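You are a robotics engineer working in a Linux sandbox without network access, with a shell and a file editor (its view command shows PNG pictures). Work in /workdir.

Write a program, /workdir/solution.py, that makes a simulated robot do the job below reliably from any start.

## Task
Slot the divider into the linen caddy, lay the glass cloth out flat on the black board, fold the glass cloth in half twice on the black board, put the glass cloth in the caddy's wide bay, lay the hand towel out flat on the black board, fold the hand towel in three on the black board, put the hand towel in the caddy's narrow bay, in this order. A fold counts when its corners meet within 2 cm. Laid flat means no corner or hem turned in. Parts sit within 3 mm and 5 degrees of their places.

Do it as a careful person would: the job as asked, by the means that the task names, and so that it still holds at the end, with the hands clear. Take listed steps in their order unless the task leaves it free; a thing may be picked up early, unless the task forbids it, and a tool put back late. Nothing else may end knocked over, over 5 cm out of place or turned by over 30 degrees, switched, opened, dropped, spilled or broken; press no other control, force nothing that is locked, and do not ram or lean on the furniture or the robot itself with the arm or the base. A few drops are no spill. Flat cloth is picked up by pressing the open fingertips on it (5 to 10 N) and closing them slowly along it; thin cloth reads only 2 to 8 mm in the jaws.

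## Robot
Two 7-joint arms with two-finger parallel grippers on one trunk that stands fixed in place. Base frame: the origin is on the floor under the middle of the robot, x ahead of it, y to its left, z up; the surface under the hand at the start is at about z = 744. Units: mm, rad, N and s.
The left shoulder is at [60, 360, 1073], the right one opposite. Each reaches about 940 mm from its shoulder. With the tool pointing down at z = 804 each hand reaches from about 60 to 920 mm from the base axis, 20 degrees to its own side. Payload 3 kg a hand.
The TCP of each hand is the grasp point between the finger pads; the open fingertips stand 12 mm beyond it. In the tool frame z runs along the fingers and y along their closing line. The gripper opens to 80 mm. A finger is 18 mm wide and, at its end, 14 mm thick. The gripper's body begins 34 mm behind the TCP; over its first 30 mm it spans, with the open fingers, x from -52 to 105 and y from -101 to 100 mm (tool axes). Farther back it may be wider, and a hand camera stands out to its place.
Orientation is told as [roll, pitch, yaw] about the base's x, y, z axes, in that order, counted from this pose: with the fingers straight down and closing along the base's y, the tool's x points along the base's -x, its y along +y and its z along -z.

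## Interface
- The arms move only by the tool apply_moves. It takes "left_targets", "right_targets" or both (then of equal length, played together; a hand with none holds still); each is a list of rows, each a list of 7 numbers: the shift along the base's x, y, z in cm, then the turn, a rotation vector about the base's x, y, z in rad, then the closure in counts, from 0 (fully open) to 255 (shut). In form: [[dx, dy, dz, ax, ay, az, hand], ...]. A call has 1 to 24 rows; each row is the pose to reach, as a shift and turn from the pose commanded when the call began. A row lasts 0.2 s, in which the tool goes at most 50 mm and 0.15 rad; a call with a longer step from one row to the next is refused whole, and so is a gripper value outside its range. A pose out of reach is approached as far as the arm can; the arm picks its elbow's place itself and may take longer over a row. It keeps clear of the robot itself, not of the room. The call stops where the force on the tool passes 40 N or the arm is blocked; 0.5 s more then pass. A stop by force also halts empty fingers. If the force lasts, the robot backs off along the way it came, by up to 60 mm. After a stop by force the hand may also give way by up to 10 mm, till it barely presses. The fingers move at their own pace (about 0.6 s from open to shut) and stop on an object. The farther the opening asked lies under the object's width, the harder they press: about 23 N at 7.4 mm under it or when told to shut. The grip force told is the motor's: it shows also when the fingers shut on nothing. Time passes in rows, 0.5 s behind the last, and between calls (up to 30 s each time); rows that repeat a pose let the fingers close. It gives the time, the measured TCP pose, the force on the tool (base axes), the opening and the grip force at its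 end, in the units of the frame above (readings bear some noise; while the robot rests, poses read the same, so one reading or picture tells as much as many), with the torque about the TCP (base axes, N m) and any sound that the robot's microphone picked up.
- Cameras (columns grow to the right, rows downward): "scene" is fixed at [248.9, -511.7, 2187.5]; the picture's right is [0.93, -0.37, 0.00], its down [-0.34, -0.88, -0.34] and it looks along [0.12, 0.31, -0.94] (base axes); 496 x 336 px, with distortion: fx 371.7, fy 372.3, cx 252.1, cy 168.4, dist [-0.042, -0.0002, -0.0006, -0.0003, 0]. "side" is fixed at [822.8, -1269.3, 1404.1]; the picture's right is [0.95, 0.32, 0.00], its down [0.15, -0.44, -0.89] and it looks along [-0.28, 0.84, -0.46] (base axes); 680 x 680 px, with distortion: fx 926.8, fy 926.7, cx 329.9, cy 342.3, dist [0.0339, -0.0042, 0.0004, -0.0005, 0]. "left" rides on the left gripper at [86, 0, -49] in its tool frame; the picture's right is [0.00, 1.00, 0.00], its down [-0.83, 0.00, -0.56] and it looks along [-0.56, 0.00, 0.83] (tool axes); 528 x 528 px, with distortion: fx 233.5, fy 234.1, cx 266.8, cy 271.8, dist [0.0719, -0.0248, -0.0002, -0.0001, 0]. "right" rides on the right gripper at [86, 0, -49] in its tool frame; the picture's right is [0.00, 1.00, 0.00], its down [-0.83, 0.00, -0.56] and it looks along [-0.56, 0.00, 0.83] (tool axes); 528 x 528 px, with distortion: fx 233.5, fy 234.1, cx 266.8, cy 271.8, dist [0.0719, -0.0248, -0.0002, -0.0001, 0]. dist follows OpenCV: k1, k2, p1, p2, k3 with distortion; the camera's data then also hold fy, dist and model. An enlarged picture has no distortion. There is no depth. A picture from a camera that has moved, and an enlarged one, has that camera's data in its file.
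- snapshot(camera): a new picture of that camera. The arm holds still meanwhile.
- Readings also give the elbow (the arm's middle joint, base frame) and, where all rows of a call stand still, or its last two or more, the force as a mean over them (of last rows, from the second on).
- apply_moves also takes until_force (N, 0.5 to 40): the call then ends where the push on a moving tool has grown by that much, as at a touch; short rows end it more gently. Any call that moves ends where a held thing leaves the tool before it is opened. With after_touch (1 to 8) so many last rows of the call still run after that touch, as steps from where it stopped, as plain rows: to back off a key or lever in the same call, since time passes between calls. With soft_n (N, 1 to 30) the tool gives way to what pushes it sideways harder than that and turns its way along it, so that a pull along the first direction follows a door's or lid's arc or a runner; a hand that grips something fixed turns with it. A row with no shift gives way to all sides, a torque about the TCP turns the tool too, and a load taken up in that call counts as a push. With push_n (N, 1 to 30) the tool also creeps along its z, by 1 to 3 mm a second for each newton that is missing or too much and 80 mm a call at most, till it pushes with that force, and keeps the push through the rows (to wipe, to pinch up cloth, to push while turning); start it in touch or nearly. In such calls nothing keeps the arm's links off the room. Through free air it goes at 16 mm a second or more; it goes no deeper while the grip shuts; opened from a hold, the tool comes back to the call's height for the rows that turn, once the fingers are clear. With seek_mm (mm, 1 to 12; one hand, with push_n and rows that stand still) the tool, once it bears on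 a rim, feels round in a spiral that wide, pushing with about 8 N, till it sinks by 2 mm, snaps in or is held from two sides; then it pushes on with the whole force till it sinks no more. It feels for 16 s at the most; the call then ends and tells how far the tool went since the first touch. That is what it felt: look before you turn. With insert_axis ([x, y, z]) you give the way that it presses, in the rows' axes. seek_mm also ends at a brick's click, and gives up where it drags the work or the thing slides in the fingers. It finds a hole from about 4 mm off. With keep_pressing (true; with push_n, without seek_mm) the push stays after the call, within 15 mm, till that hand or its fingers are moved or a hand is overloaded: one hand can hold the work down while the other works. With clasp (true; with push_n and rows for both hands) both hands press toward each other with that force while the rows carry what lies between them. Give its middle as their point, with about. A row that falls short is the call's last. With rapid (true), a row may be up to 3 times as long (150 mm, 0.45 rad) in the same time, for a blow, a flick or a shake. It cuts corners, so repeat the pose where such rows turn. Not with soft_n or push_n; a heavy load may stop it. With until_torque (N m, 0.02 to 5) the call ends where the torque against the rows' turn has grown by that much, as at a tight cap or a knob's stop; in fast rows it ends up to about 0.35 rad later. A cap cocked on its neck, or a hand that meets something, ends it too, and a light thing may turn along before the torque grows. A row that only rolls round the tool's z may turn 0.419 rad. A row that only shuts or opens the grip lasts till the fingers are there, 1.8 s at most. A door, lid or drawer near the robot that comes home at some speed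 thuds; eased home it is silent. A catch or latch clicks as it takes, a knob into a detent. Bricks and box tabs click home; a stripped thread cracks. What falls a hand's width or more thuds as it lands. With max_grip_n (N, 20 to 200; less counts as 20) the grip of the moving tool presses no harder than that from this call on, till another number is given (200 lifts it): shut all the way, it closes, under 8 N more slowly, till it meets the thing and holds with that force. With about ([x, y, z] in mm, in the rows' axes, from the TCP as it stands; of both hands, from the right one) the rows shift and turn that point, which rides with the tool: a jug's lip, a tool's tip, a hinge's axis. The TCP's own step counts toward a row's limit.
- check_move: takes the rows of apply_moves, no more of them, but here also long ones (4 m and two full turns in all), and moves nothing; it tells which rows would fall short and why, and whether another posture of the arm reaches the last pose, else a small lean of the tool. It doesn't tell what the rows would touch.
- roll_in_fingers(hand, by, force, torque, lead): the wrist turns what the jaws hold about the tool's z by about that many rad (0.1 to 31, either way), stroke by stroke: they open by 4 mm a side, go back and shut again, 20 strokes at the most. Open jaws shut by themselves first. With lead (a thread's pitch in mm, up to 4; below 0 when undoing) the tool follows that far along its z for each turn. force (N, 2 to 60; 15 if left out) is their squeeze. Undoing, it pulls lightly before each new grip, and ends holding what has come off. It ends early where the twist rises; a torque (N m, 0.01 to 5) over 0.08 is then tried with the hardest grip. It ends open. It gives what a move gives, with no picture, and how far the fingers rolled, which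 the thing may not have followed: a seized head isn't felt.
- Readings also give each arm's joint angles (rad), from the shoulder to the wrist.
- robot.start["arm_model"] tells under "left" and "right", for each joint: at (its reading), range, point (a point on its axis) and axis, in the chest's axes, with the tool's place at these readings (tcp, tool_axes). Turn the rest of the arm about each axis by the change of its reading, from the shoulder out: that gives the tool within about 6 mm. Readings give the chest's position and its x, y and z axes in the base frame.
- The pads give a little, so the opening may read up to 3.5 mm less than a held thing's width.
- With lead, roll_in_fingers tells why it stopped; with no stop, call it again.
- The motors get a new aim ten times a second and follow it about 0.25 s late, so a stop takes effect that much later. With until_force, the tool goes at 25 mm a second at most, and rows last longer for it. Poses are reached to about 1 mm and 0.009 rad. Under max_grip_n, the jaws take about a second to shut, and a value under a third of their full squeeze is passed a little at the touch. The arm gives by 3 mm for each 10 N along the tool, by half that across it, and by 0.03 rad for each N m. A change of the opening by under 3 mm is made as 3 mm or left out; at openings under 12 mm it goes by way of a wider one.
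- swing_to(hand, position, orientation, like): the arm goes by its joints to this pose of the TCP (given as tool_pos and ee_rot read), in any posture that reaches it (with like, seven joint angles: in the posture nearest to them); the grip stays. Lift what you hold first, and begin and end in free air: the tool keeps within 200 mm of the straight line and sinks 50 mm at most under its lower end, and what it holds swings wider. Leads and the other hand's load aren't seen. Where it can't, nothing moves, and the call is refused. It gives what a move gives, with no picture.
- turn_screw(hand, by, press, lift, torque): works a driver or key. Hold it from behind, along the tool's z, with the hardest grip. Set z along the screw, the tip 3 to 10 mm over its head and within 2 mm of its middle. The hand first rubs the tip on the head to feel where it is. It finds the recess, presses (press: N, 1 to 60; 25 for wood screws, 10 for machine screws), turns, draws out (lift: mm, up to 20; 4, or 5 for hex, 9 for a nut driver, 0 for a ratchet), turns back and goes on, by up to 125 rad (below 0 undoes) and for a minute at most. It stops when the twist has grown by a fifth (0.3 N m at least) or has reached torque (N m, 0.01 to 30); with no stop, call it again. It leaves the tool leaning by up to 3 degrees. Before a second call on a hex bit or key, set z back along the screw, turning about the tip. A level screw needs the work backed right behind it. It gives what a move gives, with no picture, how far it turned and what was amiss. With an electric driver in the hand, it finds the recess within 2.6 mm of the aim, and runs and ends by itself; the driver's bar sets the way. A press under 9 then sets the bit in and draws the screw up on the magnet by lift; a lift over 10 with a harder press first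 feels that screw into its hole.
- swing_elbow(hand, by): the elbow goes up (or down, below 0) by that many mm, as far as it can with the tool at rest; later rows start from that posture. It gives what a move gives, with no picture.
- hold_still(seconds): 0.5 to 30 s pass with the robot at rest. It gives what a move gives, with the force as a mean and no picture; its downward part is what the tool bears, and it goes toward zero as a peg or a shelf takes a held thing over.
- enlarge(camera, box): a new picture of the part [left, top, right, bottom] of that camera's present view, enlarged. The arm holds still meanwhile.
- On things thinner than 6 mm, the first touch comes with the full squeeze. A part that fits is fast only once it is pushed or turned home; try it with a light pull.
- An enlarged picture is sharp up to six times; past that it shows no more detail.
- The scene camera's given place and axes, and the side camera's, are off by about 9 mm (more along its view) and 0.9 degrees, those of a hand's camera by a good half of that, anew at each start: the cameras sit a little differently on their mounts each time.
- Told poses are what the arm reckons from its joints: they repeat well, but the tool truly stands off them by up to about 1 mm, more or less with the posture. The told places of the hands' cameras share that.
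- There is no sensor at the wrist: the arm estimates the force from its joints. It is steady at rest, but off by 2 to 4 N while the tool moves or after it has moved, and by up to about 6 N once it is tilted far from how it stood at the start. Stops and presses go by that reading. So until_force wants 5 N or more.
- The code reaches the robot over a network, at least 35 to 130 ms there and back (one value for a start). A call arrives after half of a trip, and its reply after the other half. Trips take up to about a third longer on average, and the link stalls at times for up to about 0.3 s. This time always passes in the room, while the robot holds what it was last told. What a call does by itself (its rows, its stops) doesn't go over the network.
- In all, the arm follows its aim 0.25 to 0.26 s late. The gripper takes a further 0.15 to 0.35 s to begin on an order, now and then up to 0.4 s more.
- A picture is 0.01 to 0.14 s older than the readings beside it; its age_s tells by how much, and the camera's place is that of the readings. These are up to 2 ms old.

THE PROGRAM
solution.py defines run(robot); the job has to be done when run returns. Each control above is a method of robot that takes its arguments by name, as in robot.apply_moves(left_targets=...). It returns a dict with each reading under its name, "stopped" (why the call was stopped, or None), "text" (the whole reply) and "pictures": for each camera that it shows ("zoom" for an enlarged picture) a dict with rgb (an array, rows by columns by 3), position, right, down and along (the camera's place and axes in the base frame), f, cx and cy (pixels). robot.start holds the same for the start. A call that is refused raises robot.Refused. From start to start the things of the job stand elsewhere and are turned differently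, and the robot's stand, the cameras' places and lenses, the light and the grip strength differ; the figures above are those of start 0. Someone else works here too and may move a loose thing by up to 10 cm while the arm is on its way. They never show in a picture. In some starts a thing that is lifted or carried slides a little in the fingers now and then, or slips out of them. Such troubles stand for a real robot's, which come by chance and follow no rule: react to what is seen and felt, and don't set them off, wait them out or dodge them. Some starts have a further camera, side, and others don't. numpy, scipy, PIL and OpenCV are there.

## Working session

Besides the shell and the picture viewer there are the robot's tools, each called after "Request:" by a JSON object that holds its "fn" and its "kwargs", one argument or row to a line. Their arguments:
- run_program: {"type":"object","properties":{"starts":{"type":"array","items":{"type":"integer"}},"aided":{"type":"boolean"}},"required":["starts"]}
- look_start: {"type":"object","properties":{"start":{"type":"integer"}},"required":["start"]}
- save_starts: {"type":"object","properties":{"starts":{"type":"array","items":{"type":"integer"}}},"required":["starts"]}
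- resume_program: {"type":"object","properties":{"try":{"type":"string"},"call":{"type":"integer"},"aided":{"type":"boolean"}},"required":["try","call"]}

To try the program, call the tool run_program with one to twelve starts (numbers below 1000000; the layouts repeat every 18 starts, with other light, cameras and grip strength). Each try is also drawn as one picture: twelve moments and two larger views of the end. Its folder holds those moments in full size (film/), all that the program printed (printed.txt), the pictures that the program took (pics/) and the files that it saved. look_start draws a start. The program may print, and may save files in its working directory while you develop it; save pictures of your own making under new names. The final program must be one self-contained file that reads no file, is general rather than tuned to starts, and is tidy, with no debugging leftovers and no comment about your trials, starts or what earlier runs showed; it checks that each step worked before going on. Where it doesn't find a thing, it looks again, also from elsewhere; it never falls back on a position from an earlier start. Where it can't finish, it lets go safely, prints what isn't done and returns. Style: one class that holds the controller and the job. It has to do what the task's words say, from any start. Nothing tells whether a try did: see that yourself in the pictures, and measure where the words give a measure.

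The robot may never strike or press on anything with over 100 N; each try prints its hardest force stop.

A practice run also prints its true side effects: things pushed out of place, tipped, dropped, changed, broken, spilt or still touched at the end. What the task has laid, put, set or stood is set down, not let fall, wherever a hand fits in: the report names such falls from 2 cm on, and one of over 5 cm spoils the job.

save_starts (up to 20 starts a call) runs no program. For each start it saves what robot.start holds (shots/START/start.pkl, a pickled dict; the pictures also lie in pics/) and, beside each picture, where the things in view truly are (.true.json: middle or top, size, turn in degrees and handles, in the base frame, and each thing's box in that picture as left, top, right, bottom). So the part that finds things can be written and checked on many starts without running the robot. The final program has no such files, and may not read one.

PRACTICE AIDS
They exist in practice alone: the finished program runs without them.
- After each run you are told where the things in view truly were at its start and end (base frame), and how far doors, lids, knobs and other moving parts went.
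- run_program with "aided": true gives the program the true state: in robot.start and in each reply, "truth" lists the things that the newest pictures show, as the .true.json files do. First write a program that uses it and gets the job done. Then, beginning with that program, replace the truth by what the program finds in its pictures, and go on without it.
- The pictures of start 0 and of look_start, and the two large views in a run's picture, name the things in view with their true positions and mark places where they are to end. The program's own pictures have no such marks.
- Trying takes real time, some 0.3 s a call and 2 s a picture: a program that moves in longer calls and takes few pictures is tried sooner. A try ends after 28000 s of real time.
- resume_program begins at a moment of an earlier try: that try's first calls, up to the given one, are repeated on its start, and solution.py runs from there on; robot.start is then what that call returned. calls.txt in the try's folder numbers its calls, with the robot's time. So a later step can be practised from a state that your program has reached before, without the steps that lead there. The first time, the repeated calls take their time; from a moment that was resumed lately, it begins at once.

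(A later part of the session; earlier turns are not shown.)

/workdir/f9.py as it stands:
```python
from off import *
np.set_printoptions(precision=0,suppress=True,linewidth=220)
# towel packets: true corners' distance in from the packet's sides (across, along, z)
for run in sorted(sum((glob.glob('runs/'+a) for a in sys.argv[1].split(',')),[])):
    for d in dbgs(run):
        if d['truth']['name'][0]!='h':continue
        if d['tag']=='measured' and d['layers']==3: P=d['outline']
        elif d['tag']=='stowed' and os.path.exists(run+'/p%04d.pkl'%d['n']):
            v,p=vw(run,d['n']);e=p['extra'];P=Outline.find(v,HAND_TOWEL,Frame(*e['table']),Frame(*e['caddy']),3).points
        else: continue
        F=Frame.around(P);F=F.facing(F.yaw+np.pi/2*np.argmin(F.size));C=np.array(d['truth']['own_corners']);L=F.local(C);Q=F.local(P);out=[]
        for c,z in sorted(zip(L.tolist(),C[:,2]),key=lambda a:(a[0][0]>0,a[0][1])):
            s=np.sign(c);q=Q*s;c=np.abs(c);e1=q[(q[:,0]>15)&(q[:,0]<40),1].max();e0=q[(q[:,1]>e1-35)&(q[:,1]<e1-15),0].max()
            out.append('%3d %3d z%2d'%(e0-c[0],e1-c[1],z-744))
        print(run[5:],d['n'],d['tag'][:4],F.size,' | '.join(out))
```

```bash
cd /workdir; python3 sm.py '102*'
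```

```text
runs/102_start108 
  @46 0.13 P[La z7 w4.7] 
  @58 0.45 P[La z1 w4.9 Re z6 w1.7] laid477 
  @75 0.47 P[La z1 w6.3 Re z5 w1.9] laid427 
  @96 0.92 (-2,-48,-2,10,11,5,18,63) P[Le z2 w2.5 Re z2 w2.1] laid309 
  @120 0.93 (2,7,-31,3,25,2,9,-7) P[La z2 w7.1 Re z2 w0.7] laid309 
  @137 0.84 P[Le z2 w3.0 Re z2 w1.7] laid309 
  @160 0.87 (8,8,-3,-67,33,2,18,-14) P[Le z2 w2.2 Re z2 w1.8] laid427 
  @181 0.98 (7,4,5,-1,1,5,4,15) P[Le z2 w1.8 Re z3 w1.0] laid309 
  @204 0.98 (4,10,5,-7,1,3,6,-36) FOLD1 P[Le z2 w1.9 Re z2 w0.0] MISS 
  @220 0.97 (5,0,-13,5,2,1,8,-23) FOLD1 P[Le z2 w1.9 Re z2 w1.8] 
  @248 M [[728,-91,748],[702,219,745],[704,221,754],[729,-86,747]]0.51 F2? slid 
  @256 M [[711,9,748],[460,198,745],[459,200,755],[707,14,747]]0.51 F2? P[Le z3 w3.3 Re z3 w4.2] 
  @285 M [[683,3,745],[678,5,748],[689,-10,745],[681,9,746]]0.26 TROUBLE the glass cloth isnt folded true 
  @290 0.26 P[Ra z4 w2.3] 
  @305 0.37 P[Re z2 w2.0] 
  @323 0.49 P[Le z2 w1.8 Ra z1 w2.6] laid477 
  @340 0.39 P[Le z2 w1.7 Ra z7 w3.4] laid309 
  @357 0.31 P[La z0 w2.6] 
  @369 0.38 P[La z1 w1.8 Re z2 w2.0] laid309 
  @389 0.96 (6,2,1,6,15,5,10,-30) FOLD1 P[Le z2 w0.0 Re z2 w2.0] MISS 
  @405 0.94 (-27,1,6,5,4,5,14,-23) P[Le z2 w1.8 Re z3 w1.9] laid309 
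  @430 0.99 (5,6,6,7,4,4,3,-39) FOLD1 P[Le z2 w1.5 Re z2 w1.9] 
  @456 M [[667,-162,758],[684,139,756],[682,146,750],[672,-164,745]]0.51 F2? slid 
  @466 M [[693,68,757],[394,132,756],[387,131,751],[695,72,745]]0.51 F2? P[Le z3 w3.2 Re z3 w5.4] 
  @498 M [[681,71,749],[679,74,751],[671,76,753],[676,77,745]]0.26 P[Re z4 w7.0] DBG stowed {over: -4.95, wrinkled: 437, area: 1.03} [[551, -565, 747], [559, -559, 747], [557, -550, 751], [553, -555, 747]] 0.26 
  @524 0.31 P[La z5 w6.5] 
  @536 0.5 P[La z1 w4.1 Re z4 w2.5] laid404 
  @555 0.59 P[Le z3 w2.9 Ra z5 w8.5] laid354 
  @572 0.7 P[Le z3 w2.6 Ra z5 w6.7] laid244 
  @590 1.0 (3,5,6,7,7,4,5,-12) FOLD1 P[Le z3 w2.7 Re z4 w2.5] 
  @617 M [[595,-123,757],[535,113,755],[663,140,747],[716,-102,752]]0.68 F2? P[Le z3 w2.8 Re z4 w2.5] 
  @645 M [[594,-124,754],[537,114,753],[437,85,767],[497,-152,764]]0.36 P[Re z9 w11.5] DBG stowed {over: 5.84, wrinkled: 1524, area: 1.0} [[548, -234, 774], [309, -262, 752], [330, -359, 765], [566, -320, 776]] 0.32 END 1124|3237
runs/102_start109 
  @45 0.17 P[Le z2 w1.8] 
  @59 0.44 P[La z2 w2.3 Ra z3 w7.6] laid477 
  @76 0.47 P[La z2 w3.2 Re z2 w2.3] laid309 
  @93 0.61 P[La z3 w2.3 Re z8 w2.1] laid427 
  @110 0.85 P[La z4 w2.3 Re z2 w1.8] laid309 
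  @129 0.82 P[Le z5 w1.8 Re z4 w2.1] laid309 
  @150 0.94 (7,-1,-17,8,2,5,18,-24) P[Le z2 w1.6 Re z2 w1.8] laid309 
  @173 1.0 (6,8,9,9,0,5,5,-13) FOLD1 P[Le z2 w1.8 Re z2 w1.8] 
  @201 M [[488,-198,745],[489,114,745],[488,113,749],[492,-197,747]]0.51 F2? slid 
  @210 M [[757,-133,745],[448,-79,745],[449,-80,749],[756,-128,747]]0.51 F2? !slip P[Le z5 w4.8 Re z3 w2.3] 
  @228 M [[777,-126,748],[467,-78,745],[471,-80,749],[762,-128,748]]0.5 F2? P[Le z3 w7.4 Re z3 w5.1] 
  @256 M [[761,-117,745],[757,-117,764],[764,-118,757],[748,-108,746]]0.26 P[Re z3 w8.1] DBG stowed {over: -2.47, wrinkled: 13, area: 1.0} [[457, -603, 747], [439, -606, 759], [445, -606, 747], [459, -588, 749]] 0.25 
  @280 0.32 P[Le z5 w4.4] 
  @293 0.57 P[Le z4 w3.5 Re z6 w4.4] laid404 
  @308 0.6 P[Le z6 w4.6 Ra z1 w4.4] laid244 
  @324 0.98 (-3,-4,8,7,21,3,8,-7) P[Le z4 w2.3 Ra z4 w6.7] laid244 
  @337 0.99 (-5,8,5,2,1,3,4,-5) FOLD1 P[Le z3 w3.0 Re z3 w6.0] 
  @364 M [[497,74,750],[483,-173,747],[598,-178,754],[615,63,757]]0.67 F2? P[Le z3 w2.8 Re z4 w3.9] 
  @391 M [[711,61,764],[710,-185,766],[608,-185,756],[612,57,762]]0.35 P[Re z8 w14.0] DBG stowed {over: 0.33, wrinkled: 140, area: 1.03} [[683, -400, 768], [445, -395, 774], [447, -284, 767], [689, -304, 756]] 0.34 END 738|2221
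runs/102_start111 
  @46 0.22 P[Re z2 w1.9] 
  @60 0.53 P[Le z2 w2.2 Ra z2 w2.2] laid477 
  @77 0.56 P[Le z4 w2.2 Ra z2 w2.4] laid309 
  @98 0.93 (-30,0,-27,6,0,8,15,-23) P[Le z2 w2.2 Re z3 w1.4] laid309 
  @121 0.98 (5,4,-4,-3,0,3,6,6) P[Le z2 w1.9 Re z2 w1.9] laid309 
  @143 0.99 (3,7,2,-3,3,4,6,-9) FOLD1 P[Le z2 w1.9 Re z2 w1.9] 
  @171 M [[447,-377,750],[437,-75,754],[442,-77,745],[455,-387,745]]0.5 F2? slid 
  @181 M [[704,-330,751],[401,-293,754],[404,-289,745],[715,-323,745]]0.51 F2? P[Le z3 w11.3 Re z3 w10.8] 
  @199 M [[688,-333,751],[395,-284,760],[387,-281,751],[699,-327,745]]0.5 F2? P[Le z4 w2.9 Re z4 w3.6] !blocked 
  @230 M [[653,-342,745],[674,-336,752],[668,-331,767],[675,-329,745]]0.28 TROUBLE the glass cloth isnt folded true 
  @236 0.28 P[Ra z6 w9.1] 
  @249 0.18 P[Re z4 w2.9] 
  @263 0.24 P[Re z5 w7.9] 
  @276 0.2 P[Ra z8 w5.0] 
  @288 0.25 P[La z6 w2.2 Ra z5 w2.2] laid477 
  @302 0.48 P[Le z2 w1.9 Ra z3 w3.1] laid427 
  @319 0.75 P[Le z3 w4.3 Re z2 w1.9] laid309 
  @347 0.98 (4,-2,5,3,16,7,6,-19) FOLD1 P[Le z2 w1.9 Re z2 w1.9] 
  @384 M [[383,-92,745],[406,-400,745],[400,-396,755],[393,-89,745]]0.51 F2? slid 
  @394 M [[400,-293,745],[708,-320,745],[704,-325,755],[399,-282,745]]0.51 F2? P[Le z3 w4.1 Re z3 w2.9] 
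  @411 M [[377,-283,746],[685,-317,745],[679,-322,756],[383,-271,749]]0.5 F2? slid 
  @421 M [[395,-289,746],[705,-324,745],[700,-329,756],[401,-277,749]]0.5 F2? P[Le z4 w4.1 Re z4 w2.9] 
  @450 M [[679,-321,757],[688,-321,745],[680,-325,752],[700,-311,759]]0.27 TROUBLE the glass cloth isnt folded true 
  @456 0.27 P[Ra z5 w7.2] 
  @469 0.18 P[Re z5 w4.8] 
  @483 0.26 P[Ra z5 w5.8] 
  @495 0.18 !force P[La z8 w4.8 Ra z1 w2.6] laid477 
  @513 0.22 P[Re z4 w0.0] MISS 
  @524 0.24 P[Ra z5 w3.6] 
  @536 0.42 P[La z1 w2.6 Ra z0 w4.8] laid477 
  @553 0.54 P[La z2 w2.4 Ra z2 w4.3] laid427 
  @568 0.78 P[Le z2 w2.4 Re z4 w2.4] laid427 
  @582 0.98 (3,7,-4,-4,11,9,6,29) P[Le z4 w3.4 Re z2 w2.9] laid309 
  @606 0.98 (0,5,8,0,2,7,5,-19) FOLD1 P[Le z2 w1.9 Re z2 w2.4] 
  @633 M [[395,-115,745],[427,-425,745],[423,-422,759],[398,-124,748]]0.5 F2? slid 
  @641 M [[669,-65,745],[412,-102,745],[415,-97,759],[661,-70,748]]0.47 TROUBLE the glass cloth isnt folded true 
  @647 0.47 P[Re z3 w0.0] MISS 
  @659 0.49 P[Ra z2 w6.5] EXC Traceback most recent call last: END 1282|3702
runs/102_start112 
  @50 0.2 P[Re z1 w1.6] 
  @64 0.44 !slip P[Le z3 w2.4 Ra z-1 w2.4] laid477 
  @83 0.49 P[La z6 w2.8 Ra z1 w2.5] laid427 
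  @99 0.55 !force !force !force P[La z6 w2.8 Re z1 w1.8] laid309 
  @120 0.83 P[Le z3 w2.5 Re z2 w3.7] laid427 
  @136 0.86 (-27,-6,-46,10,7,7,17,122) P[Le z2 w0.8 Re z2 w2.1] laid427 
  @149 0.99 (-6,5,-1,-1,2,2,10,123) P[Le z2 w1.8 Re z2 w1.6] laid309 
  @181 0.99 (8,5,5,5,2,4,6,-24) FOLD1 P[Le z4 w1.8 Re z3 w1.6] 
  @207 M [[612,-53,748],[643,-356,748],[645,-355,746],[600,-45,745]]0.51 F2? slid 
  @218 M [[377,-34,748],[683,-55,748],[682,-53,746],[367,-45,745]]0.5 F2? P[Le z4 w3.1 Re z2 w4.6] 
  @248 M [[397,-34,746],[393,-34,758],[409,-35,750],[389,-44,745]]0.26 P[Re z2 w9.0] DBG stowed {over: -2.41, wrinkled: 459, area: 1.0} [[556, -668, 747], [555, -657, 754], [551, -674, 755], [554, -666, 747]] 0.26 
  @273 0.31 P[La z8 w5.0] 
  @285 0.49 P[La z1 w2.8 Re z3 w3.9] laid404 
  @303 0.52 P[La z1 w3.0 Ra z3 w7.2] laid354 
  @319 0.67 P[Le z4 w3.4 Re z3 w2.6] laid244 
  @343 1.0 (5,2,6,8,1,2,3,-54) FOLD1 P[Le z4 w2.6 Re z6 w3.5] 
  @369 M [[603,-310,753],[558,-72,757],[679,-52,747],[718,-298,751]]0.68 F2? P[Le z8 w2.5 Re z2 w2.6] 
  @398 M [[601,-312,767],[561,-72,754],[464,-89,766],[505,-333,761]]0.35 P[Re z7 w9.9] DBG stowed {over: 3.17, wrinkled: 875, area: 0.98} [[558, -493, 758], [338, -504, 749], [331, -597, 770], [571, -588, 763]] 0.33 END 730|2130
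runs/102_start113 
  @46 0.15 P[La z0 w11.3] 
  @58 0.56 P[La z0 w10.3 Re z2 w1.8] laid477 
  @95 0.58 P[La z2 w3.0 Re z2 w2.1] laid309 
  @113 0.71 P[Le z2 w9.4 Re z2 w0.0] MISS 
  @126 0.72 P[Le z2 w2.8 Re z2 w2.5] laid309 
  @147 0.76 !blocked P[La z7 w2.8 Re z2 w0.0] MISS 
  @160 0.75 P[La z2 w3.5 Re z2 w2.3] laid309 
  @173 0.69 P[Re z2 w2.3] 
  @186 0.55 P[Le z2 w1.8 Re z2 w2.3] laid477 
  @214 0.58 !force P[La z4 w3.0 Re z2 w1.8] laid309 
  @233 0.84 P[Le z3 w2.3 Re z2 w1.8] laid309 
  @254 0.97 (5,7,-33,5,33,5,30,-36) P[Le z3 w1.8 Re z2 w1.8] laid309 
  @277 1.0 (10,1,6,8,7,5,6,-41) FOLD1 P[Le z2 w2.3 Re z2 w1.8] 
  @303 M [[678,-165,745],[664,137,745],[654,136,745],[664,-177,745]]0.5 F2? slid 
  @313 M [[716,40,745],[436,157,745],[432,148,745],[719,23,745]]0.51 F2? P[Le z3 w11.7 Re z2 w5.5] 
  @331 M [[731,35,757],[446,146,745],[443,136,745],[729,19,745]]0.5 F2? P[Le z3 w11.5 Re z2 w6.4] 
  @348 M [[746,27,755],[462,140,745],[459,131,745],[742,10,745]]0.5 F2? P[Le z3 w7.6 Re z3 w5.8] 
  @377 M [[481,136,757],[481,137,745],[480,126,745],[480,116,763]]0.27 P[Re z4 w5.1] 
  @394 M [[486,144,749],[485,114,747],[492,122,745],[497,136,764]]0.26 P[Re z4 w7.6] DBG stowed {over: 3.79, wrinkled: 2511, area: 0.99} [[625, -485, 749], [587, -480, 747], [451, -546, 747], [625, -498, 758]] 0.25 TROUBLE the glass cloth doesnt lie folded in its bay 
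  @418 0.25 P[Ra z15 w8.5] 
  @433 0.19 P[Ra z4 w4.8] 
  @447 0.27 P[Le z4 w2.5 Ra z7 w7.4] laid477 
  @464 0.36 P[La z0 w6.2 Ra z6 w2.3] laid309 
  @482 0.51 P[Ra z2 w2.5] 
  @495 0.24 P[La z5 w9.2 Ra z1 w10.8] laid477 
  @511 0.2 P[La z1 w3.5 Ra z2 w3.2] laid309 
  @528 0.43 !force P[La z0 w13.1] 
  @541 0.43 P[La z1 w2.8 Ra z2 w2.3] laid477 
  @560 0.54 P[La z0 w3.0 Re z2 w1.8] laid309 
  @578 0.78 P[Le z2 w2.1 Re z3 w2.5] laid427 
  @597 0.95 (-18,5,-3,-3,16,8,8,18) P[Le z1 w7.8 Re z3 w1.8] laid427 
  @616 0.98 (1,3,4,12,3,9,6,15) P[Le z2 w1.8 Re z2 w1.8] laid309 
  @641 0.98 (8,-3,8,7,4,7,5,-19) FOLD1 P[Le z2 w2.3 Re z2 w1.8] 
  @670 M [[664,117,748],[655,-189,756],[658,-186,758],[660,111,760]]0.5 F2? slid 
  @680 M [[384,130,748],[686,74,756],[684,77,758],[389,125,760]]0.5 F2? P[Le z3 w3.5 Re z3 w3.2] 
  @710 M [[669,54,752],[669,66,753],[666,67,753],[676,58,749]]0.26 EXC Traceback most recent call last: END 1262|3700
runs/102_start114 
  @48 0.15 !force P[Ra z0 w7.0] 
  @62 0.44 P[Le z2 w1.9 Re z4 w1.9] laid477 
  @80 0.6 P[Le z2 w1.9] 
  @93 0.44 P[La z3 w3.8 Re z2 w1.9] laid477 
  @112 0.56 P[Le z3 w0.0 Ra z2 w2.2] MISS 
  @126 0.56 !force P[Le z2 w1.9 Ra z1 w12.8] laid427 
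  @146 0.95 (1,-11,-2,-54,44,4,50,23) !force P[Le z4 w2.6 Re z2 w0.0] MISS 
  @163 0.97 (-9,-5,-60,10,33,3,55,22) P[Le z3 w2.6 Re z3 w1.6] laid309 
  @184 0.98 (0,-2,5,7,3,8,7,-13) FOLD1 P[Le z2 w1.9 Re z2 w2.6] 
  @216 M [[458,-158,745],[445,147,756],[429,131,751],[451,-154,757]]0.5 TROUBLE the glass cloth isnt folded true 
  @222 0.5 P[Ra z2 w11.8] 
  @236 0.41 P[Le z2 w1.9] 
  @249 0.38 P[Le z2 w2.2 Ra z3 w6.1] !slip MISS 
  @263 0.39 P[Le z2 w2.6 Re z3 w9.0] laid477 
  @283 0.57 P[La z-2 w2.6 Re z2 w1.9] laid309 
  @301 0.8 P[Le z3 w1.6 Re z2 w1.3] laid427 
  @319 1.0 (2,6,-0,1,3,5,5,42) P[Le z-2 w1.6 Re z4 w1.3] laid309 
  @343 0.99 (2,4,6,9,1,6,4,-14) FOLD1 P[Le z2 w1.9 Re z3 w1.9] 
  @371 M [[534,-164,753],[519,146,756],[515,147,748],[534,-164,752]]0.51 F2? slid 
  @383 M [[709,-121,753],[398,-82,756],[396,-85,749],[709,-122,752]]0.51 F2? P[Le z3 w6.1 Re z3 w5.8] 
  @414 M [[418,-88,753],[418,-93,750],[417,-95,749],[420,-90,753]]0.26 P[Re z3 w9.6] DBG stowed {over: -0.16, wrinkled: 2595, area: 1.03} [[437, -416, 747], [440, -413, 747], [596, -486, 749], [426, -424, 747]] 0.24 TROUBLE the glass cloth doesnt lie folded in its bay 
  @439 0.24 P[Ra z11 w5.1] 
  @454 0.19 P[Ra z4 w2.9] 
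  @469 0.36 P[Le z2 w1.9 Ra z4 w6.4] laid477 
  @487 0.42 P[Le z3 w2.6 Re z3 w2.2] laid309 
  @511 0.82 P[Le z2 w2.2 Re z5 w1.9] laid309 
  @533 0.97 (12,-2,10,3,5,4,9,-22) FOLD1 P[Le z2 w2.2 Re z2 w1.9] 
  @564 M [[405,-140,751],[409,166,756],[404,168,749],[405,-142,750]]0.52 F2? slid 
  @576 M [[402,84,751],[699,130,756],[700,136,750],[400,83,750]]0.51 F2? P[Le z4 w2.6 Re z3 w3.2] 
  @594 M [[416,73,751],[716,137,756],[720,133,747],[413,71,750]]0.51 F2? P[Le z4 w5.4 Re z2 w6.4] 
  @622 M [[704,136,754],[703,136,752],[703,131,747],[701,132,755]]0.26 P[Re z4 w9.0] DBG stowed {over: -1.17, wrinkled: 1166, area: 0.95} [[444, -405, 763], [438, -408, 757], [419, -413, 748], [424, -411, 750]] 0.23 
  @647 0.31 P[Le z6 w4.2] 
  @660 0.48 P[Le z4 w4.5 Ra z10 w8.6] laid244 !slip 
  @679 0.32 P[La z3 w6.7 Ra z5 w7.4] laid244 
  @694 0.52 P[La z2 w7.0 Ra z9 w10.6] laid244 
  @712 0.3 P[Ra z4 w4.5] 
  @725 0.6 P[Le z4 w2.9 Ra z0 w11.2] laid404 
  @745 0.56 EXC Traceback most recent call last: END 1305|3702
runs/102_start116   
  @69 0.13 P[Ra z10 w4.2] 
  @81 0.35 P[La z4 w4.4 Re z3 w2.4] laid309 
  @99 0.6 P[Ra z2 w2.4] 
  @111 0.35 P[Le z4 w2.0 Re z4 w2.0] laid477 
  @126 0.42 P[La z1 w3.3 Re z2 w2.0] laid309 
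  @144 0.88 (11,-20,-63,4,17,7,17,31) P[Le z4 w1.8 Re z2 w2.2] laid309 
  @163 0.98 (5,6,8,-6,6,8,7,-22) FOLD1 P[Le z2 w2.0 Re z2 w2.0] 
  @191 M [[491,-193,753],[532,-485,747],[528,-494,745],[495,-188,753]]0.51 F2? slid 
  @201 M [[366,-342,753],[662,-349,747],[670,-354,745],[362,-338,753]]0.51 F2? P[Le z6 w3.5 Re z2 w3.3] 
  @233 M [[383,-346,750],[381,-334,760],[396,-336,752],[380,-342,750]]0.27 P[Re z3 w7.9] DBG stowed {over: -8.49, wrinkled: 532, area: 0.99} [[350, -765, 748], [349, -766, 759], [349, -779, 751], [352, -766, 747]] 0.25 
  @257 0.27 P[Le z9 w4.6 Ra z7 w4.4] laid244 
  @274 0.3 P[Re z3 w3.1] 
  @287 0.52 P[Le z4 w4.0 Ra z1 w8.6] laid404 
  @305 0.64 P[Le z1 w3.1 Re z3 w2.6] laid244 
  @327 1.0 (6,2,4,7,8,2,3,-19) FOLD1 P[Le z5 w2.9 Re z3 w2.6] 
  @363 M [[665,-386,751],[592,-148,747],[478,-184,754],[548,-413,756]]0.68 F2? P[Le z4 w3.7 Re z3 w2.9] 
  @392 M [[453,-443,764],[382,-209,768],[480,-181,754],[549,-413,756]]0.35 P[Re z8 w12.8] DBG stowed {over: -5.25, wrinkled: 29, area: 1.01} [[596, -720, 760], [353, -705, 772], [356, -601, 757], [596, -617, 758]] 0.34 END 740|2148
runs/102_start118    
  @94 0.13 P[Le z3 w2.1] 
  @108 0.5 !force P[La z3 w2.4 Re z10 w1.8] laid477 
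  @144 0.58 P[La z2 w2.1 Re z2 w1.2] !slip 
  @160 0.35 !force P[Ra z0 w2.1] 
  @174 0.41 P[La z3 w2.1 Ra z2 w3.3] laid477 
  @190 0.53 P[La z1 w11.4 Re z2 w1.8] laid309 
  @209 0.69 P[Le z2 w2.4 Re z3 w1.8] laid309 
  @230 0.92 (9,7,-55,10,53,2,12,-7) P[Le z2 w1.5 Re z3 w1.8] laid309 
  @253 0.98 (9,6,6,1,4,2,5,-30) FOLD1 P[Le z2 w1.8 Re z2 w1.8] 
  @281 M [[695,91,745],[701,-219,745],[704,-217,750],[691,91,757]]0.5 F2? slid 
  @292 M [[379,118,745],[687,76,745],[686,78,750],[378,113,757]]0.51 F2? P[Le z3 w2.4 Re z3 w2.4] 
  @322 M [[666,64,755],[672,70,745],[671,73,747],[680,61,751]]0.26 P[Re z3 w6.6] DBG stowed {over: 6.16, wrinkled: 22, area: 0.99} [[570, -646, 754], [571, -643, 747], [572, -645, 748], [572, -660, 750]] 0.24 
  @346 0.36 P[La z7 w4.5 Re z7 w5.1] laid244 
  @363 0.54 P[Le z4 w2.7 Re z5 w1.8] laid244 
  @387 1.0 (11,8,9,10,5,2,3,-72) FOLD1 P[Le z5 w2.4 Re z3 w2.1] 
  @413 M [[548,46,753],[579,-194,758],[691,-196,751],[673,52,748]]0.68 F2? P[Le z7 w3.6 Re z3 w2.7] 
  @441 M [[552,47,754],[567,-195,767],[475,-211,759],[455,36,764]]0.35 TROUBLE the hand towel isnt folded true 
  @446 0.35 P[Ra z11 w11.7] 
  @459 0.18 P[Le z5 w3.0] 
  @472 0.52 P[Le z6 w4.5 Re z4 w2.4] laid404 
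  @489 0.69 P[Le z4 w2.7 Ra z2 w2.7] laid244 
  @509 0.99 (1,-4,6,6,19,3,11,9) P[Le z4 w2.4 Ra z5 w7.2] laid244 
  @523 0.97 (-14,11,5,4,13,2,6,-53) FOLD1 P[Le z4 w2.7 Re z3 w2.7] 
  @552 M [[361,47,747],[348,-199,747],[466,-195,753],[479,49,756]]0.68 F2? P[Le z4 w3.9 Re z3 w2.4] 
  @580 M [[591,38,761],[579,-204,756],[480,-198,766],[490,46,768]]0.34 TROUBLE the hand towel isnt folded true 
  @585 0.34 P[Ra z12 w10.8] 
  @598 0.33 P[Ra z11 w10.8] 
  @611 0.19 P[Re z7 w2.4] 
  @624 0.43 P[La z1 w3.0 Re z5 w4.8] laid404 
  @642 0.65 P[Le z3 w3.6 Re z6 w3.0] laid354 
  @661 1.0 (7,2,7,10,5,3,7,-4) FOLD1 P[Le z4 w3.0 Re z4 w2.7] 
  @698 M [[395,85,750],[638,42,747],[619,-115,753],[390,-35,752]]0.71 TROUBLE the hand towel isnt folded true 
  @704 0.71 P[Le z4 w3.3 Re z4 w2.4] laid244 
  @728 1.0 (12,3,7,9,3,2,4,-73) FOLD1 P[Le z3 w2.7 Re z3 w2.7] 
  @756 M [[368,32,747],[391,-216,747],[506,-204,753],[489,38,758]]0.67 F2? P[Le z3 w3.0 Re z3 w2.1] 
  @784 M [[581,54,763],[609,-189,757],[512,-203,767],[483,38,757]]0.35 P[Re z11 w11.4] DBG stowed {over: 2.4, wrinkled: 171, area: 1.02} [[293, -353, 764], [539, -377, 760], [527, -468, 781], [296, -452, 757]] 0.33 END 1378|3647
runs/102_start121 
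  @58 0.16 P[Le z3 w1.9 Ra z5 w5.6] laid309 
  @76 0.38 !force P[La z2 w3.5 Ra z5 w13.5] laid309 
  @94 0.73 P[La z4 w8.8 Ra z2 w2.8] laid309 
  @109 0.67 P[Le z2 w1.9 Re z4 w1.9] laid427 
  @125 0.95 (-16,-2,2,-2,13,2,17,41) P[Le z2 w2.4 Re z3 w1.9] laid427 
  @138 0.97 (-1,10,-5,-5,9,2,5,49) P[Le z3 w2.1 Re z2 w1.9] laid309 
  @163 0.99 (6,4,7,-5,12,3,6,-16) FOLD1 P[Le z2 w2.1 Re z2 w1.9] 
  @194 M [[462,-114,747],[460,192,746],[459,191,745],[466,-120,747]]0.5 F2? slid 
  @205 M [[398,73,747],[694,139,746],[693,139,745],[393,67,747]]0.5 F2? P[Le z8 w2.4 Re z2 w5.2] 
  @236 M [[413,65,747],[417,59,758],[430,66,750],[407,58,746]]0.26 P[Re z4 w12.4] DBG stowed {over: -15.92, wrinkled: 512, area: 0.95} [[415, -549, 749], [417, -551, 757], [412, -531, 747], [415, -551, 748]] 0.25 
  @260 0.3 P[La z5 w6.3] 
  @272 0.4 P[La z1 w3.9 Ra z0 w7.2] laid404 
  @289 0.61 P[La z6 w8.0 Ra z4 w4.3] laid354 
  @305 0.6 P[La z2 w6.4 Re z4 w3.6] laid244 
  @321 0.74 P[Le z6 w4.5 Re z7 w4.6] laid354 
  @336 1.0 (5,6,4,-2,1,3,9,5) P[Le z4 w2.5 Re z4 w2.8] laid244 
  @356 1.0 (4,2,4,7,1,2,4,-44) FOLD1 P[Le z5 w2.6 Re z6 w3.0] 
  @392 M [[754,125,747],[764,-121,747],[642,-123,755],[629,115,753]]0.68 F2? P[Le z4 w3.0 Re z3 w2.4] 
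  @420 M [[531,119,765],[547,-123,763],[650,-121,756],[631,118,753]]0.36 P[Re z8 w17.1] DBG stowed {over: 1.12, wrinkled: 91, area: 1.02} [[428, -352, 762], [667, -353, 760], [673, -241, 757], [435, -256, 755]] 0.35 END 776|2266
runs/102_start122 
  @50 0.14 P[Re z2 w1.9] 
  @64 0.46 P[Le z3 w2.6 Re z2 w2.6] laid427 
  @79 0.73 P[Le z1 w1.9 Re z1 w2.2] laid427 
  @94 0.99 (3,6,7,1,10,10,7,24) P[Le z2 w1.9 Re z2 w1.9] laid427 
  @107 0.99 (9,-1,-6,10,15,9,8,30) P[Le z5 w3.7 Re z1 w2.6] laid309 
  @130 0.99 (4,1,6,10,11,5,4,-19) FOLD1 P[Le z2 w1.9 Re z5 w4.4] 
  @158 M [[411,-533,745],[377,-231,752],[378,-229,753],[417,-535,757]]0.51 F2? slid 
  @167 M [[371,-188,745],[674,-192,752],[676,-194,753],[370,-194,756]]0.51 F2? P[Le z4 w3.7 Re z3 w6.3] SPLAY 1 
  @198 M [[660,-199,759],[664,-197,751],[665,-200,751],[669,-206,751]]0.26 P[Re z3 w9.2] DBG stowed {over: 12.34, wrinkled: 403, area: 1.0} [[574, -950, 753], [567, -946, 750], [565, -954, 750], [561, -961, 751]] 0.25 
  @223 0.29 P[Ra z6 w5.2] 
  @237 0.36 P[Le z7 w5.9 Ra z12 w6.7] laid244 
  @255 0.71 P[Le z5 w3.0 Re z3 w3.0] laid244 
  @276 1.0 (2,3,6,6,9,2,3,-17) FOLD1 P[Le z3 w4.1 Re z3 w2.6] SPLAY 2 SPLAY 0 SPLAY 1 TROUBLE the hand towel has slipped or caught 
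  @298 0.53 P[Le z5 w3.7 Re z3 w4.1] laid244 
  @322 1.0 (4,3,5,7,5,2,2,-20) FOLD1 P[Le z4 w3.3 Re z3 w3.0] !blocked SPLAY 2 !blocked SPLAY 0 
  @360 M [[549,-184,748],[659,-407,747],[539,-473,756],[453,-246,753]]0.69 F2? P[Le z4 w4.4 Re z3 w2.6] SPLAY 0 
  @391 M [[346,-283,759],[448,-507,764],[548,-470,756],[443,-254,769]]0.35 TROUBLE the hand towel isnt folded true 
  @396 0.35 P[Ra z11 w11.8] 
  @408 0.3 P[Le z12 w5.5 Ra z7 w15.5] laid244 !slip 
  @425 0.28 P[Le z4 w4.1 Re z8 w5.2] laid244 
  @449 0.46 P[Le z3 w4.1 Re z3 w2.6] laid244 
  @471 1.0 (1,-2,2,8,3,3,4,-20) FOLD1 P[Le z3 w4.1 Re z3 w2.6] 
  @497 M [[395,-236,751],[544,-420,753],[642,-398,752],[513,-187,748]]0.68 TROUBLE the hand towel isnt folded true 
  @502 0.68 P[Le z4 w3.3 Re z3 w3.0] SPLAY 0 SPLAY 0 SPLAY 0 laid244 
  @529 0.42 P[Ra z10 w12.9] !force 
  @542 0.18 P[Re z6 w12.9] 
  @555 0.48 P[Le z3 w3.3 Ra z6 w8.5] laid404 
  @573 0.51 P[La z1 w5.2 Re z3 w3.0] laid354 
  @590 0.97 (7,-9,-5,8,14,4,12,-7) nofold P[Le z3 w3.0 Re z5 w3.7] laid244 
  @611 1.0 (-0,1,4,7,7,3,6,-24) FOLD1 P[Le z4 w2.6 Re z4 w3.0] 
  @647 M [[551,-479,755],[430,-269,755],[572,-225,751],[666,-454,748]]0.7 F2? P[Le z4 w4.1 Re z3 w2.6] SPLAY 0 SPLAY 0 
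  @678 M [[544,-482,768],[437,-266,755],[346,-330,760],[462,-538,755]]0.36 P[Re z9 w14.4] DBG stowed {over: 1.02, wrinkled: 60, area: 1.06} [[530, -644, 776], [298, -672, 756], [337, -771, 761], [565, -735, 756]] 0.35 END 1222|3253
runs/102_start123   
  @67 0.14 P[Re z2 w2.0] 
  @80 0.39 P[La z-2 w0.0 Ra z1 w2.3] !slip MISS 
  @92 0.38 P[La z3 w6.9 Ra z1 w2.0] laid477 
  @109 0.58 P[Le z4 w0.0 Ra z3 w2.0] MISS 
  @123 0.57 P[La z-4 w12.0 Re z2 w1.6] laid309 
  @141 0.7 P[Le z3 w2.3 Ra z3 w3.2] laid427 
  @159 0.74 P[Le z2 w1.2 Re z4 w2.1] laid427 
  @176 0.89 (-27,-0,-25,13,3,5,7,22) P[Le z2 w0.0 Re z2 w1.8] MISS 
  @189 0.9 (-25,11,-33,10,3,5,6,31) P[Le z1 w2.3 Re z3 w1.7] laid427 
  @206 1.0 (10,4,4,8,7,4,5,28) P[Le z2 w0.0 Re z4 w2.1] MISS 
  @218 1.0 (10,10,2,6,2,3,3,37) P[Le z1 w2.0 Re z4 w2.0] laid309 
  @241 0.99 (8,11,2,2,2,6,4,-22) FOLD1 P[Le z2 w2.1 Re z2 w1.8] 
  @268 M [[408,-351,745],[415,-36,747],[407,-50,756],[415,-345,759]]0.51 F2? slid 
  @276 M [[395,-85,745],[697,-21,747],[683,-17,756],[402,-90,759]]0.51 F2? P[Le z4 w2.6 Re z4 w3.6] 
  @307 M [[677,-31,756],[692,-32,745],[680,-27,754],[694,-35,752]]0.26 P[Re z4 w9.4] DBG stowed {over: -3.21, wrinkled: 763, area: 1.01} [[379, -685, 755], [393, -672, 747], [387, -678, 748], [392, -666, 749]] 0.26 
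  @333 0.3 P[La z12 w7.4] 
  @345 0.39 P[Le z3 w3.1 Re z3 w3.2] laid244 
  @370 1.0 (6,1,2,8,2,3,3,-29) FOLD1 P[Le z3 w2.3 Re z3 w2.9] 
  @397 M [[564,-312,752],[525,-76,754],[415,-70,747],[444,-315,751]]0.67 TROUBLE the hand towel isnt folded true 
  @402 0.67 P[Le z3 w2.9 Re z3 w2.3] laid244 
  @426 1.0 (4,2,7,8,4,3,3,-24) FOLD1 P[Le z3 w2.6 Re z3 w2.7] 
  @454 M [[570,-296,753],[536,-56,757],[418,-56,747],[445,-303,748]]0.68 F2? P[Le z3 w2.7 Re z4 w6.2] 
  @482 M [[566,-297,754],[546,-55,766],[645,-35,760],[668,-280,768]]0.35 TROUBLE the hand towel isnt folded true 
  @488 0.35 P[Ra z12 w11.7] 
  @500 0.33 P[Le z11 w4.0 Re z10 w5.2] laid244 
  @523 0.35 P[Ra z13 w14.2] 
  @535 0.28 P[Le z10 w6.1 Re z7 w3.8] laid244 
  @559 0.44 P[Le z3 w3.2 Re z4 w3.6] laid244 
  @582 1.0 (3,4,5,6,9,3,2,-27) FOLD1 P[Le z3 w2.6 Re z4 w3.4] 
  @608 M [[439,-304,747],[425,-56,747],[547,-57,755],[569,-298,755]]0.68 F2? P[Le z4 w3.9 Re z4 w3.9] 
  @636 M [[681,-284,763],[653,-42,769],[553,-59,769],[567,-299,754]]0.35 TROUBLE the hand towel isnt folded true 
  @642 0.35 P[Ra z11 w11.6] 
  @654 0.33 P[Ra z11 w11.1] 
  @667 0.21 P[Re z11 w5.9] 
  @680 0.39 P[Le z8 w3.8 Re z5 w4.2] laid244 
  @703 0.66 P[Le z3 w2.7 Re z4 w3.2] laid244 
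  @727 1.0 (1,3,4,7,2,2,4,-29) FOLD1 P[Le z3 w2.9 Re z3 w2.9] 
  @754 M [[442,-48,747],[456,-296,748],[579,-293,757],[563,-53,758]]0.67 F2? P[Le z3 w3.5 Re z4 w4.2] 
  @782 M [[661,-37,762],[679,-283,767],[575,-295,758],[562,-53,762]]0.35 P[Re z9 w10.7] DBG stowed {over: 6.76, wrinkled: 422, area: 0.98} [[415, -479, 794], [643, -505, 768], [631, -607, 758], [403, -575, 757]] 0.33 END 1344|3679
runs/102_start124 
  @50 0.14 P[Ra z4 w8.0] 
  @64 0.27 P[La z1 w2.0 Ra z6 w4.0] laid477 
  @81 0.36 P[La z4 w4.8 Ra z2 w13.0] laid309 
  @99 0.42 P[Le z3 w0.0 Re z2 w2.0] MISS 
  @111 0.43 P[La z-2 w0.0 Re z1 w2.5] MISS 
  @123 0.45 P[Le z2 w2.2 Re z1 w2.5] laid309 
  @145 0.91 (-5,-20,-24,-3,11,6,14,-19) P[Le z5 w5.0 Re z2 w0.0] MISS 
  @164 0.95 (-4,-7,-23,1,19,6,10,-19) P[Le z2 w11.8 Re z2 w2.0] laid309 
  @186 0.94 (6,4,-25,2,18,4,14,6) P[Le z4 w4.8 Re z1 w2.0] laid309 
  @206 1.0 (8,6,9,6,6,3,4,-20) FOLD1 P[Le z2 w1.8 Re z1 w2.0] 
  @232 M [[636,-394,758],[579,-91,748],[582,-92,746],[633,-398,745]]0.51 F2? slid 
  @242 M [[378,-312,759],[681,-288,748],[680,-291,746],[374,-309,745]]0.5 F2? P[Le z3 w6.5 Re z3 w10.0] 
  @258 M [[361,-317,758],[668,-275,748],[667,-279,746],[362,-312,745]]0.5 F2? SPLAY 2 P[Le z4 w7.2 Re z4 w10.5] SPLAY 2 
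  @277 M [[342,-317,759],[649,-280,748],[649,-284,746],[345,-313,745]]0.5 F2? PRESS FELL SHORT 34.0 time_s: 500.3 
  @289 M [[342,-317,759],[649,-280,748],[649,-284,746],[345,-313,745]]0.5 F2? P[Le z3 w8.5 Re z3 w11.2] 
  @306 M [[331,-317,762],[633,-281,748],[634,-284,746],[332,-316,745]]0.5 F2? PRESS FELL SHORT 46.0 time_s: 541.2 
  @320 M [[331,-317,762],[633,-281,748],[634,-284,746],[332,-316,745]]0.5 F2? P[Le z4 w4.0 Re z4 w5.8] 
  @352 M [[618,-273,752],[615,-275,747],[615,-278,745],[608,-273,765]]0.26 P[Re z3 w9.0] DBG stowed {over: 12.83, wrinkled: 2144, area: 0.92} [[570, -736, 748], [572, -744, 748], [575, -738, 747], [568, -731, 781]] 0.22 
  @379 0.32 P[Le z3 w8.2] 
  @392 0.62 P[Le z4 w4.2 Re z4 w2.5] laid244 
  @419 1.0 (0,6,6,7,2,3,3,-23) FOLD1 P[Le z3 w3.5 Re z3 w3.0] 
  @446 M [[375,-100,750],[397,-348,747],[515,-339,754],[493,-98,755]]0.68 F2? P[Le z3 w3.5 Re z3 w4.0] 
  @474 M [[590,-87,764],[610,-332,766],[510,-341,754],[491,-102,763]]0.36 P[Re z10 w12.5] DBG stowed {over: -4.54, wrinkled: 42, area: 0.99} [[303, -534, 770], [537, -555, 766], [541, -656, 756], [299, -637, 760]] 0.34 END 869|2410
```

```bash
cd /workdir && cat f7.py; python3 f7.py '102*' all | cut -c1-200; python3 f9.py '102*' | cut -c1-200 | tail -30
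```

```text
from off import *
np.set_printoptions(precision=0,suppress=True,linewidth=220)
rows=[]
for run in sorted(sum((glob.glob('runs/'+a) for a in sys.argv[1].split(',')),[])):
    D=dbgs(run)
    for i,d in enumerate(D):
        if d['tag']!='measured' or 'corners' not in d:continue
        fresh=D[i-1]['tag'] in('smoothed','landed')
        if not(fresh or len(sys.argv)>2):continue
        C=np.array(d['truth']['own_corners'])[:,:2];K=np.array(d['corners']);nm=d['truth']['name'][0];L=d['layers']
        M=np.linalg.norm(C[:,None]-C,axis=2)
        if nm=='g': e=M.max() if L==4 else np.sort(M,axis=1)[:,1].max()
        elif L==3: e=np.linalg.norm(C[:,None]-K,axis=2).min(1).max()
        else:
            F=Frame.through(K);x=np.sort(F.local(C)[:,0]+F.size[0]/2);e=np.abs(x[:2]-110).max()
        rows.append((nm,L,round(e),run[5:8]+'/'+run[14:],d['n'],'f' if fresh else ' ',side_lengths(K),'b%.0f s%.0f'%(d['blunt'],d['strays']),'skew %.0f'%(np.linalg.norm(K[0]-K[2])-np.linalg.norm(K[1]-K[3]))))
for r in sorted(rows,key=lambda r:r[:3]):print(*r)
g 2 3 102/124 306   [225. 314. 215. 307.] b4 s5 skew -11
g 2 3 102/124 320   [224. 313. 215. 306.] b3 s6 skew -11
g 2 4 102/109 201 f [220. 319. 216. 325.] b5 s4 skew -1
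g 2 4 102/114 371 f [217. 315. 217. 324.] b3 s4 skew 1
g 2 4 102/114 383   [215. 316. 216. 315.] b2 s3 skew 2
g 2 4 102/118 281 f [221. 318. 217. 327.] b4 s4 skew 3
g 2 5 102/108 248 f [219. 312. 217. 318.] b3 s4 skew 3
g 2 5 102/109 210   [218. 318. 214. 320.] b5 s4 skew -1
g 2 5 102/114 564 f [214. 315. 217. 323.] b4 s3 skew -4
g 2 5 102/118 292   [220. 318. 216. 326.] b3 s4 skew 4
g 2 5 102/124 232 f [221. 315. 216. 326.] b4 s5 skew 0
g 2 5 102/124 242   [219. 311. 213. 325.] b4 s4 skew 2
g 2 5 102/124 258   [221. 316. 214. 314.] b4 s5 skew -7
g 2 5 102/124 277   [223. 314. 215. 311.] b4 s4 skew -8
g 2 5 102/124 289   [223. 313. 215. 310.] b4 s4 skew -6
g 2 6 102/108 256   [220. 312. 216. 317.] b3 s3 skew 3
g 2 6 102/114 576   [214. 308. 216. 323.] b4 s4 skew -6
g 2 6 102/114 594   [207. 315. 216. 318.] b2 s6 skew -2
g 2 6 102/122 158 f [219. 313. 217. 327.] b4 s5 skew -1
g 2 6 102/122 167   [214. 308. 216. 326.] b4 s5 skew 2
g 2 7 102/108 456 f [213. 313. 218. 318.] b4 s4 skew 4
g 2 7 102/108 466   [212. 317. 217. 316.] b4 s3 skew 6
g 2 7 102/113 670 f [216. 316. 217. 322.] b5 s3 skew 3
g 2 7 102/113 680   [214. 316. 215. 318.] b4 s3 skew 4
g 2 7 102/121 194 f [218. 316. 217. 321.] b9 s6 skew -4
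g 2 8 102/121 205   [218. 314. 216. 318.] b8 s5 skew -7
g 2 9 102/111 633 f [213. 311. 216. 322.] b2 s4 skew -4
g 2 9 102/111 641   [215. 260. 217. 320.] b3 s19 skew -2
g 2 9 102/116 201   [218. 316. 217. 314.] b10 s8 skew 2
g 2 10 102/111 384 f [215. 312. 218. 324.] b6 s7 skew -4
g 2 10 102/116 191 f [218. 317. 218. 321.] b11 s8 skew 3
g 2 11 102/111 394   [215. 312. 216. 319.] b5 s5 skew -3
g 2 13 102/111 171 f [217. 313. 220. 324.] b7 s7 skew 4
g 2 13 102/111 181   [215. 315. 216. 318.] b8 s7 skew 6
g 2 13 102/111 199   [206. 315. 217. 318.] b8 s6 skew 11
g 2 13 102/111 411   [200. 313. 218. 293.] b6 s14 skew 8
g 2 13 102/111 421   [202. 314. 216. 316.] b4 s7 skew -7
g 2 14 102/112 207 f [216. 316. 219. 324.] b7 s5 skew 3
g 2 15 102/109 228   [218. 313. 220. 311.] b5 s5 skew 3
g 2 15 102/112 218   [215. 319. 217. 318.] b7 s5 skew 5
g 2 15 102/123 276   [217. 314. 216. 326.] b9 s7 skew -9
g 2 16 102/113 331   [222. 314. 219. 315.] b4 s7 skew -10
g 2 16 102/123 268 f [218. 321. 215. 328.] b9 s7 skew -7
g 2 17 102/113 313   [219. 312. 217. 323.] b6 s5 skew -4
g 2 17 102/113 348   [223. 314. 219. 317.] b4 s6 skew -8
g 2 18 102/113 303 f [221. 311. 220. 326.] b6 s7 skew -6
g 2 23 102/114 216 f [222. 277. 220. 327.] b5 s31 skew 10
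g 4 5 102/114 622 f [158. 220. 155. 214.] b3 s4 skew -2
g 4 7 102/114 414 f [156. 223. 151. 216.] b4 s3 skew -1
g 4 10 102/124 352 f [161. 215. 152. 220.] b2 s4 skew 2
g 4 11 102/108 498 f [161. 223. 154. 212.] b4 s3 skew -4
g 4 11 102/122 198 f [158. 221. 155. 217.] b8 s6 skew 3
g 4 13 102/113 710 f [160. 220. 156. 215.] b8 s5 skew -6
g 4 15 102/118 322 f [159. 222. 153. 210.] b2 s8 skew -7
g 4 17 102/116 233 f [155. 217. 154. 213.] b4 s3 skew 4
g 4 17 102/123 307 f [159. 223. 156. 212.] b7 s5 skew -0
g 4 19 102/109 256 f [162. 217. 152. 222.] b5 s6 skew -3
g 4 21 102/108 285 f [163. 223. 153. 209.] b5 s4 skew -0
g 4 21 102/113 377 f [158. 219. 160. 217.] b6 s6 skew 2
g 4 22 102/112 248 f [160. 211. 154. 220.] b2 s4 skew -2
g 4 24 102/111 450 f [170. 203. 155. 223.] b5 s8 skew 8
g 4 24 102/121 236 f [160. 212. 155. 222.] b5 s4 skew 3
g 4 26 102/111 230 f [167. 201. 154. 216.] b6 s11 skew 1
g 4 30 102/113 394   [143. 227. 150. 221.] b7 s8 skew 2
h 2 2 102/121 392 f [234. 250. 234. 259.] b6 s7 skew 4
h 2 5 102/108 617 f [236. 249. 237. 260.] b3 s4 skew -4
h 2 5 102/116 363 f [233. 247. 232. 254.] b4 s3 skew -4
h 2 5 102/123 608 f [233. 247. 239. 260.] b3 s4 skew -6
h 2 5 102/123 754 f [233. 247. 234. 255.] b2 s3 skew -7
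h 2 7 102/124 446 f [233. 248. 233. 253.] b3 s2 skew -4
h 2 8 102/123 454 f [233. 249. 236. 252.] b2 s6 skew -9
h 2 9 102/112 369 f [236. 249. 234. 257.] b4 s4 skew -4
h 2 10 102/118 552 f [232. 249. 238. 256.] b3 s4 skew 8
h 2 11 102/109 364 f [234. 247. 235. 255.] b3 s3 skew -3
h 2 11 102/118 756 f [236. 250. 238. 260.] b3 s3 skew -3
h 2 13 102/118 413 f [237. 252. 237. 259.] b3 s4 skew -2
h 2 13 102/122 360 f [242. 248. 231. 257.] b3 s5 skew 7
h 2 15 102/123 397 f [230. 249. 234. 252.] b4 s6 skew -12
h 2 16 102/122 647 f [234. 248. 247. 252.] b2 s12 skew -12
h 2 20 102/118 698 f [255. 250. 231. 256.] b2 s12 skew 10
h 2 22 102/122 497 f [218. 248. 235. 246.] b2 s15 skew -22
h 3 13 102/116 392 f [119. 250. 119. 254.] b4 s2 skew -2
h 3 16 102/108 645 f [121. 253. 120. 253.] b7 s4 skew 1
h 3 16 102/118 784 f [114. 260. 119. 262.] b8 s7 skew 5
h 3 16 102/121 420 f [118. 252. 118. 254.] b6 s4 skew -3
h 3 16 102/124 474 f [121. 251. 116. 256.] b6 s4 skew -1
h 3 17 102/109 391 f [117. 251. 118. 258.] b4 s2 skew -2
h 3 17 102/123 782 f [117. 255. 116. 258.] b4 s3 skew 3
h 3 18 102/112 398 f [122. 254. 117. 260.] b5 s4 skew -7
h 3 22 102/123 636 f [127. 254. 116. 262.] b4 s4 skew -6
h 3 23 102/123 482 f [119. 249. 114. 264.] b6 s4 skew -0
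h 3 25 102/122 391 f [115. 252. 120. 263.] b5 s4 skew 6
h 3 26 102/118 580 f [119. 252. 117. 267.] b6 s4 skew 10
h 3 28 102/118 441 f [120. 255. 116. 262.] b6 s5 skew -8
h 3 30 102/122 678 f [132. 244. 110. 257.] b4 s10 skew -12
102_start108 645 meas [121. 254.]   7   1 z20 |   1   7 z23 |  11   7 z10 |  15   1 z 9
102_start108 666 stow [122. 270.]   3  11 z32 |   3   1 z21 |  11  30 z30 |  17   0 z 8
102_start109 391 meas [120. 256.]   9   2 z12 |  11  11 z18 |   5   1 z22 |   7   3 z20
102_start109 410 stow [125. 253.]   5   5 z24 |   2   5 z30 |  17   7 z12 |  10   0 z23
102_start112 398 meas [121. 258.]   6   2 z17 |  11   2 z22 |  12  10 z23 |  10   2 z10
102_start112 418 stow [123. 255.]  16   6 z19 |  12   5 z26 |   8  17 z14 |  10   2 z 5
102_start116 392 meas [119. 253.]   9   4 z20 |   6   1 z24 |   8   7 z12 |  10   2 z10
102_start116 412 stow [121. 253.]   5   3 z16 |   2   5 z28 |  12   5 z14 |  10   3 z13
102_start118 441 meas [121. 261.]   6   6 z15 |   9   1 z20 |  17  19 z23 |  13  -2 z10
102_start118 580 meas [118. 265.]  15  16 z22 |  10   1 z24 |   2   9 z12 |   5   2 z17
102_start118 784 meas [121. 263.]  11   9 z23 |   9   6 z13 |   5  11 z13 |  12   1 z19
102_start118 804 stow [122. 269.]  17  20 z37 |  12  12 z13 |   0   7 z16 |   8   0 z20
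102_start121 420 meas [119. 254.]   3   8 z19 |   5   1 z21 |  11   3 z12 |  13   9 z 9
102_start121 439 stow [124. 252.]   1  14 z16 |  10  -2 z18 |   9   3 z13 |  11   7 z11
102_start122 391 meas [122. 262.]   2   7 z20 |   1   0 z15 |  11   1 z12 |  11  20 z25
102_start122 678 meas [130. 265.]   0   5 z11 |   1   7 z16 |  11  25 z24 |  17  -2 z11
102_start122 698 stow [128. 278.]   0   6 z12 |   3  15 z17 |  14  44 z32 |  17   0 z12
102_start123 482 meas [119. 263.]  11   0 z10 |  10  19 z22 |   4   3 z24 |   3   2 z16
102_start123 636 meas [126. 261.]   7   2 z10 |  11  17 z25 |   3   7 z19 |   5   4 z25
102_start123 782 meas [118. 258.]   9   0 z14 |   9  14 z18 |   3   3 z23 |   6   3 z18
102_start123 802 stow [128. 247.]  10   3 z14 |  14   2 z13 |   4  13 z24 |  11   3 z50
102_start124 474 meas [120. 254.]   7   1 z10 |   8  11 z19 |  11   1 z22 |   8   3 z20
102_start124 495 stow [122. 249.]   6   2 z12 |  13   3 z16 |   8   5 z22 |   4   0 z26
```

```bash
cd /workdir && cat rv.py; rm -f view/a.png; python3 rv.py '102*' stowed 'True' 6 190 0.85
```

```text
from off import *
# rv.py runglob tags filter COLS half_mm px_per_mm : rectified top views with true corners (numbered by height)
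tiles=[];R=float(sys.argv[5]);k=float(sys.argv[6])
for run in sorted(glob.glob('runs/'+sys.argv[1])):
    D=dbgs(run)
    for i,d in enumerate(D):
        prev=D[i-1]['tag'];name=d['truth']['name'][0];layers=d.get('layers');st=int(run.split('start')[1].split('_')[0])
        if d['tag'] in sys.argv[2].split(',') and eval(sys.argv[3]):
            n=max(m for m in range(d['n']-4,d['n']+1) if os.path.exists(run+'/p%04d.pkl'%m));v,p=vw(run,n)
            C=np.array(d['truth']['own_corners'])
            F=Frame.around(d['outline']) if 'outline' in d else Frame(np.array(d['truth']['centre'][:2]),0.,np.ones(2))
            if 'outline' in d:
                F=F.facing(F.yaw+np.pi/2*np.argmax(F.size))
                if F.local(C.mean(0))[1]<0:F=F.facing(F.yaw+np.pi)
            t=np.arange(-R,R,1/k);ty=t[np.abs(t)<R*.8];g=F.middle+t[None,:,None]*F.axes[0]-ty[:,None,None]*F.axes[1]
            im=np.clip(v.colours(g,750.)*1.2,0,255).astype(np.uint8)[:,:,::-1].copy()
            for c in C:
                q=F.local(v.on_level(v.pixels(c[None,:2],c[2]),750.)[0]);cv2.circle(im,(int((q[0]+R)*k),int((-q[1]-ty[0])*k)),2,(0,255,0) if c[2]<747 else (255,0,0) if c[2]<758 else (255,0,255),-1)
            cv2.putText(im,'%d:%d'%(st,d['n']),(2,12),0,.45,(0,255,255),1);tiles.append(im)
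sheet(tiles,int(sys.argv[4]));print(len(tiles))
21
```

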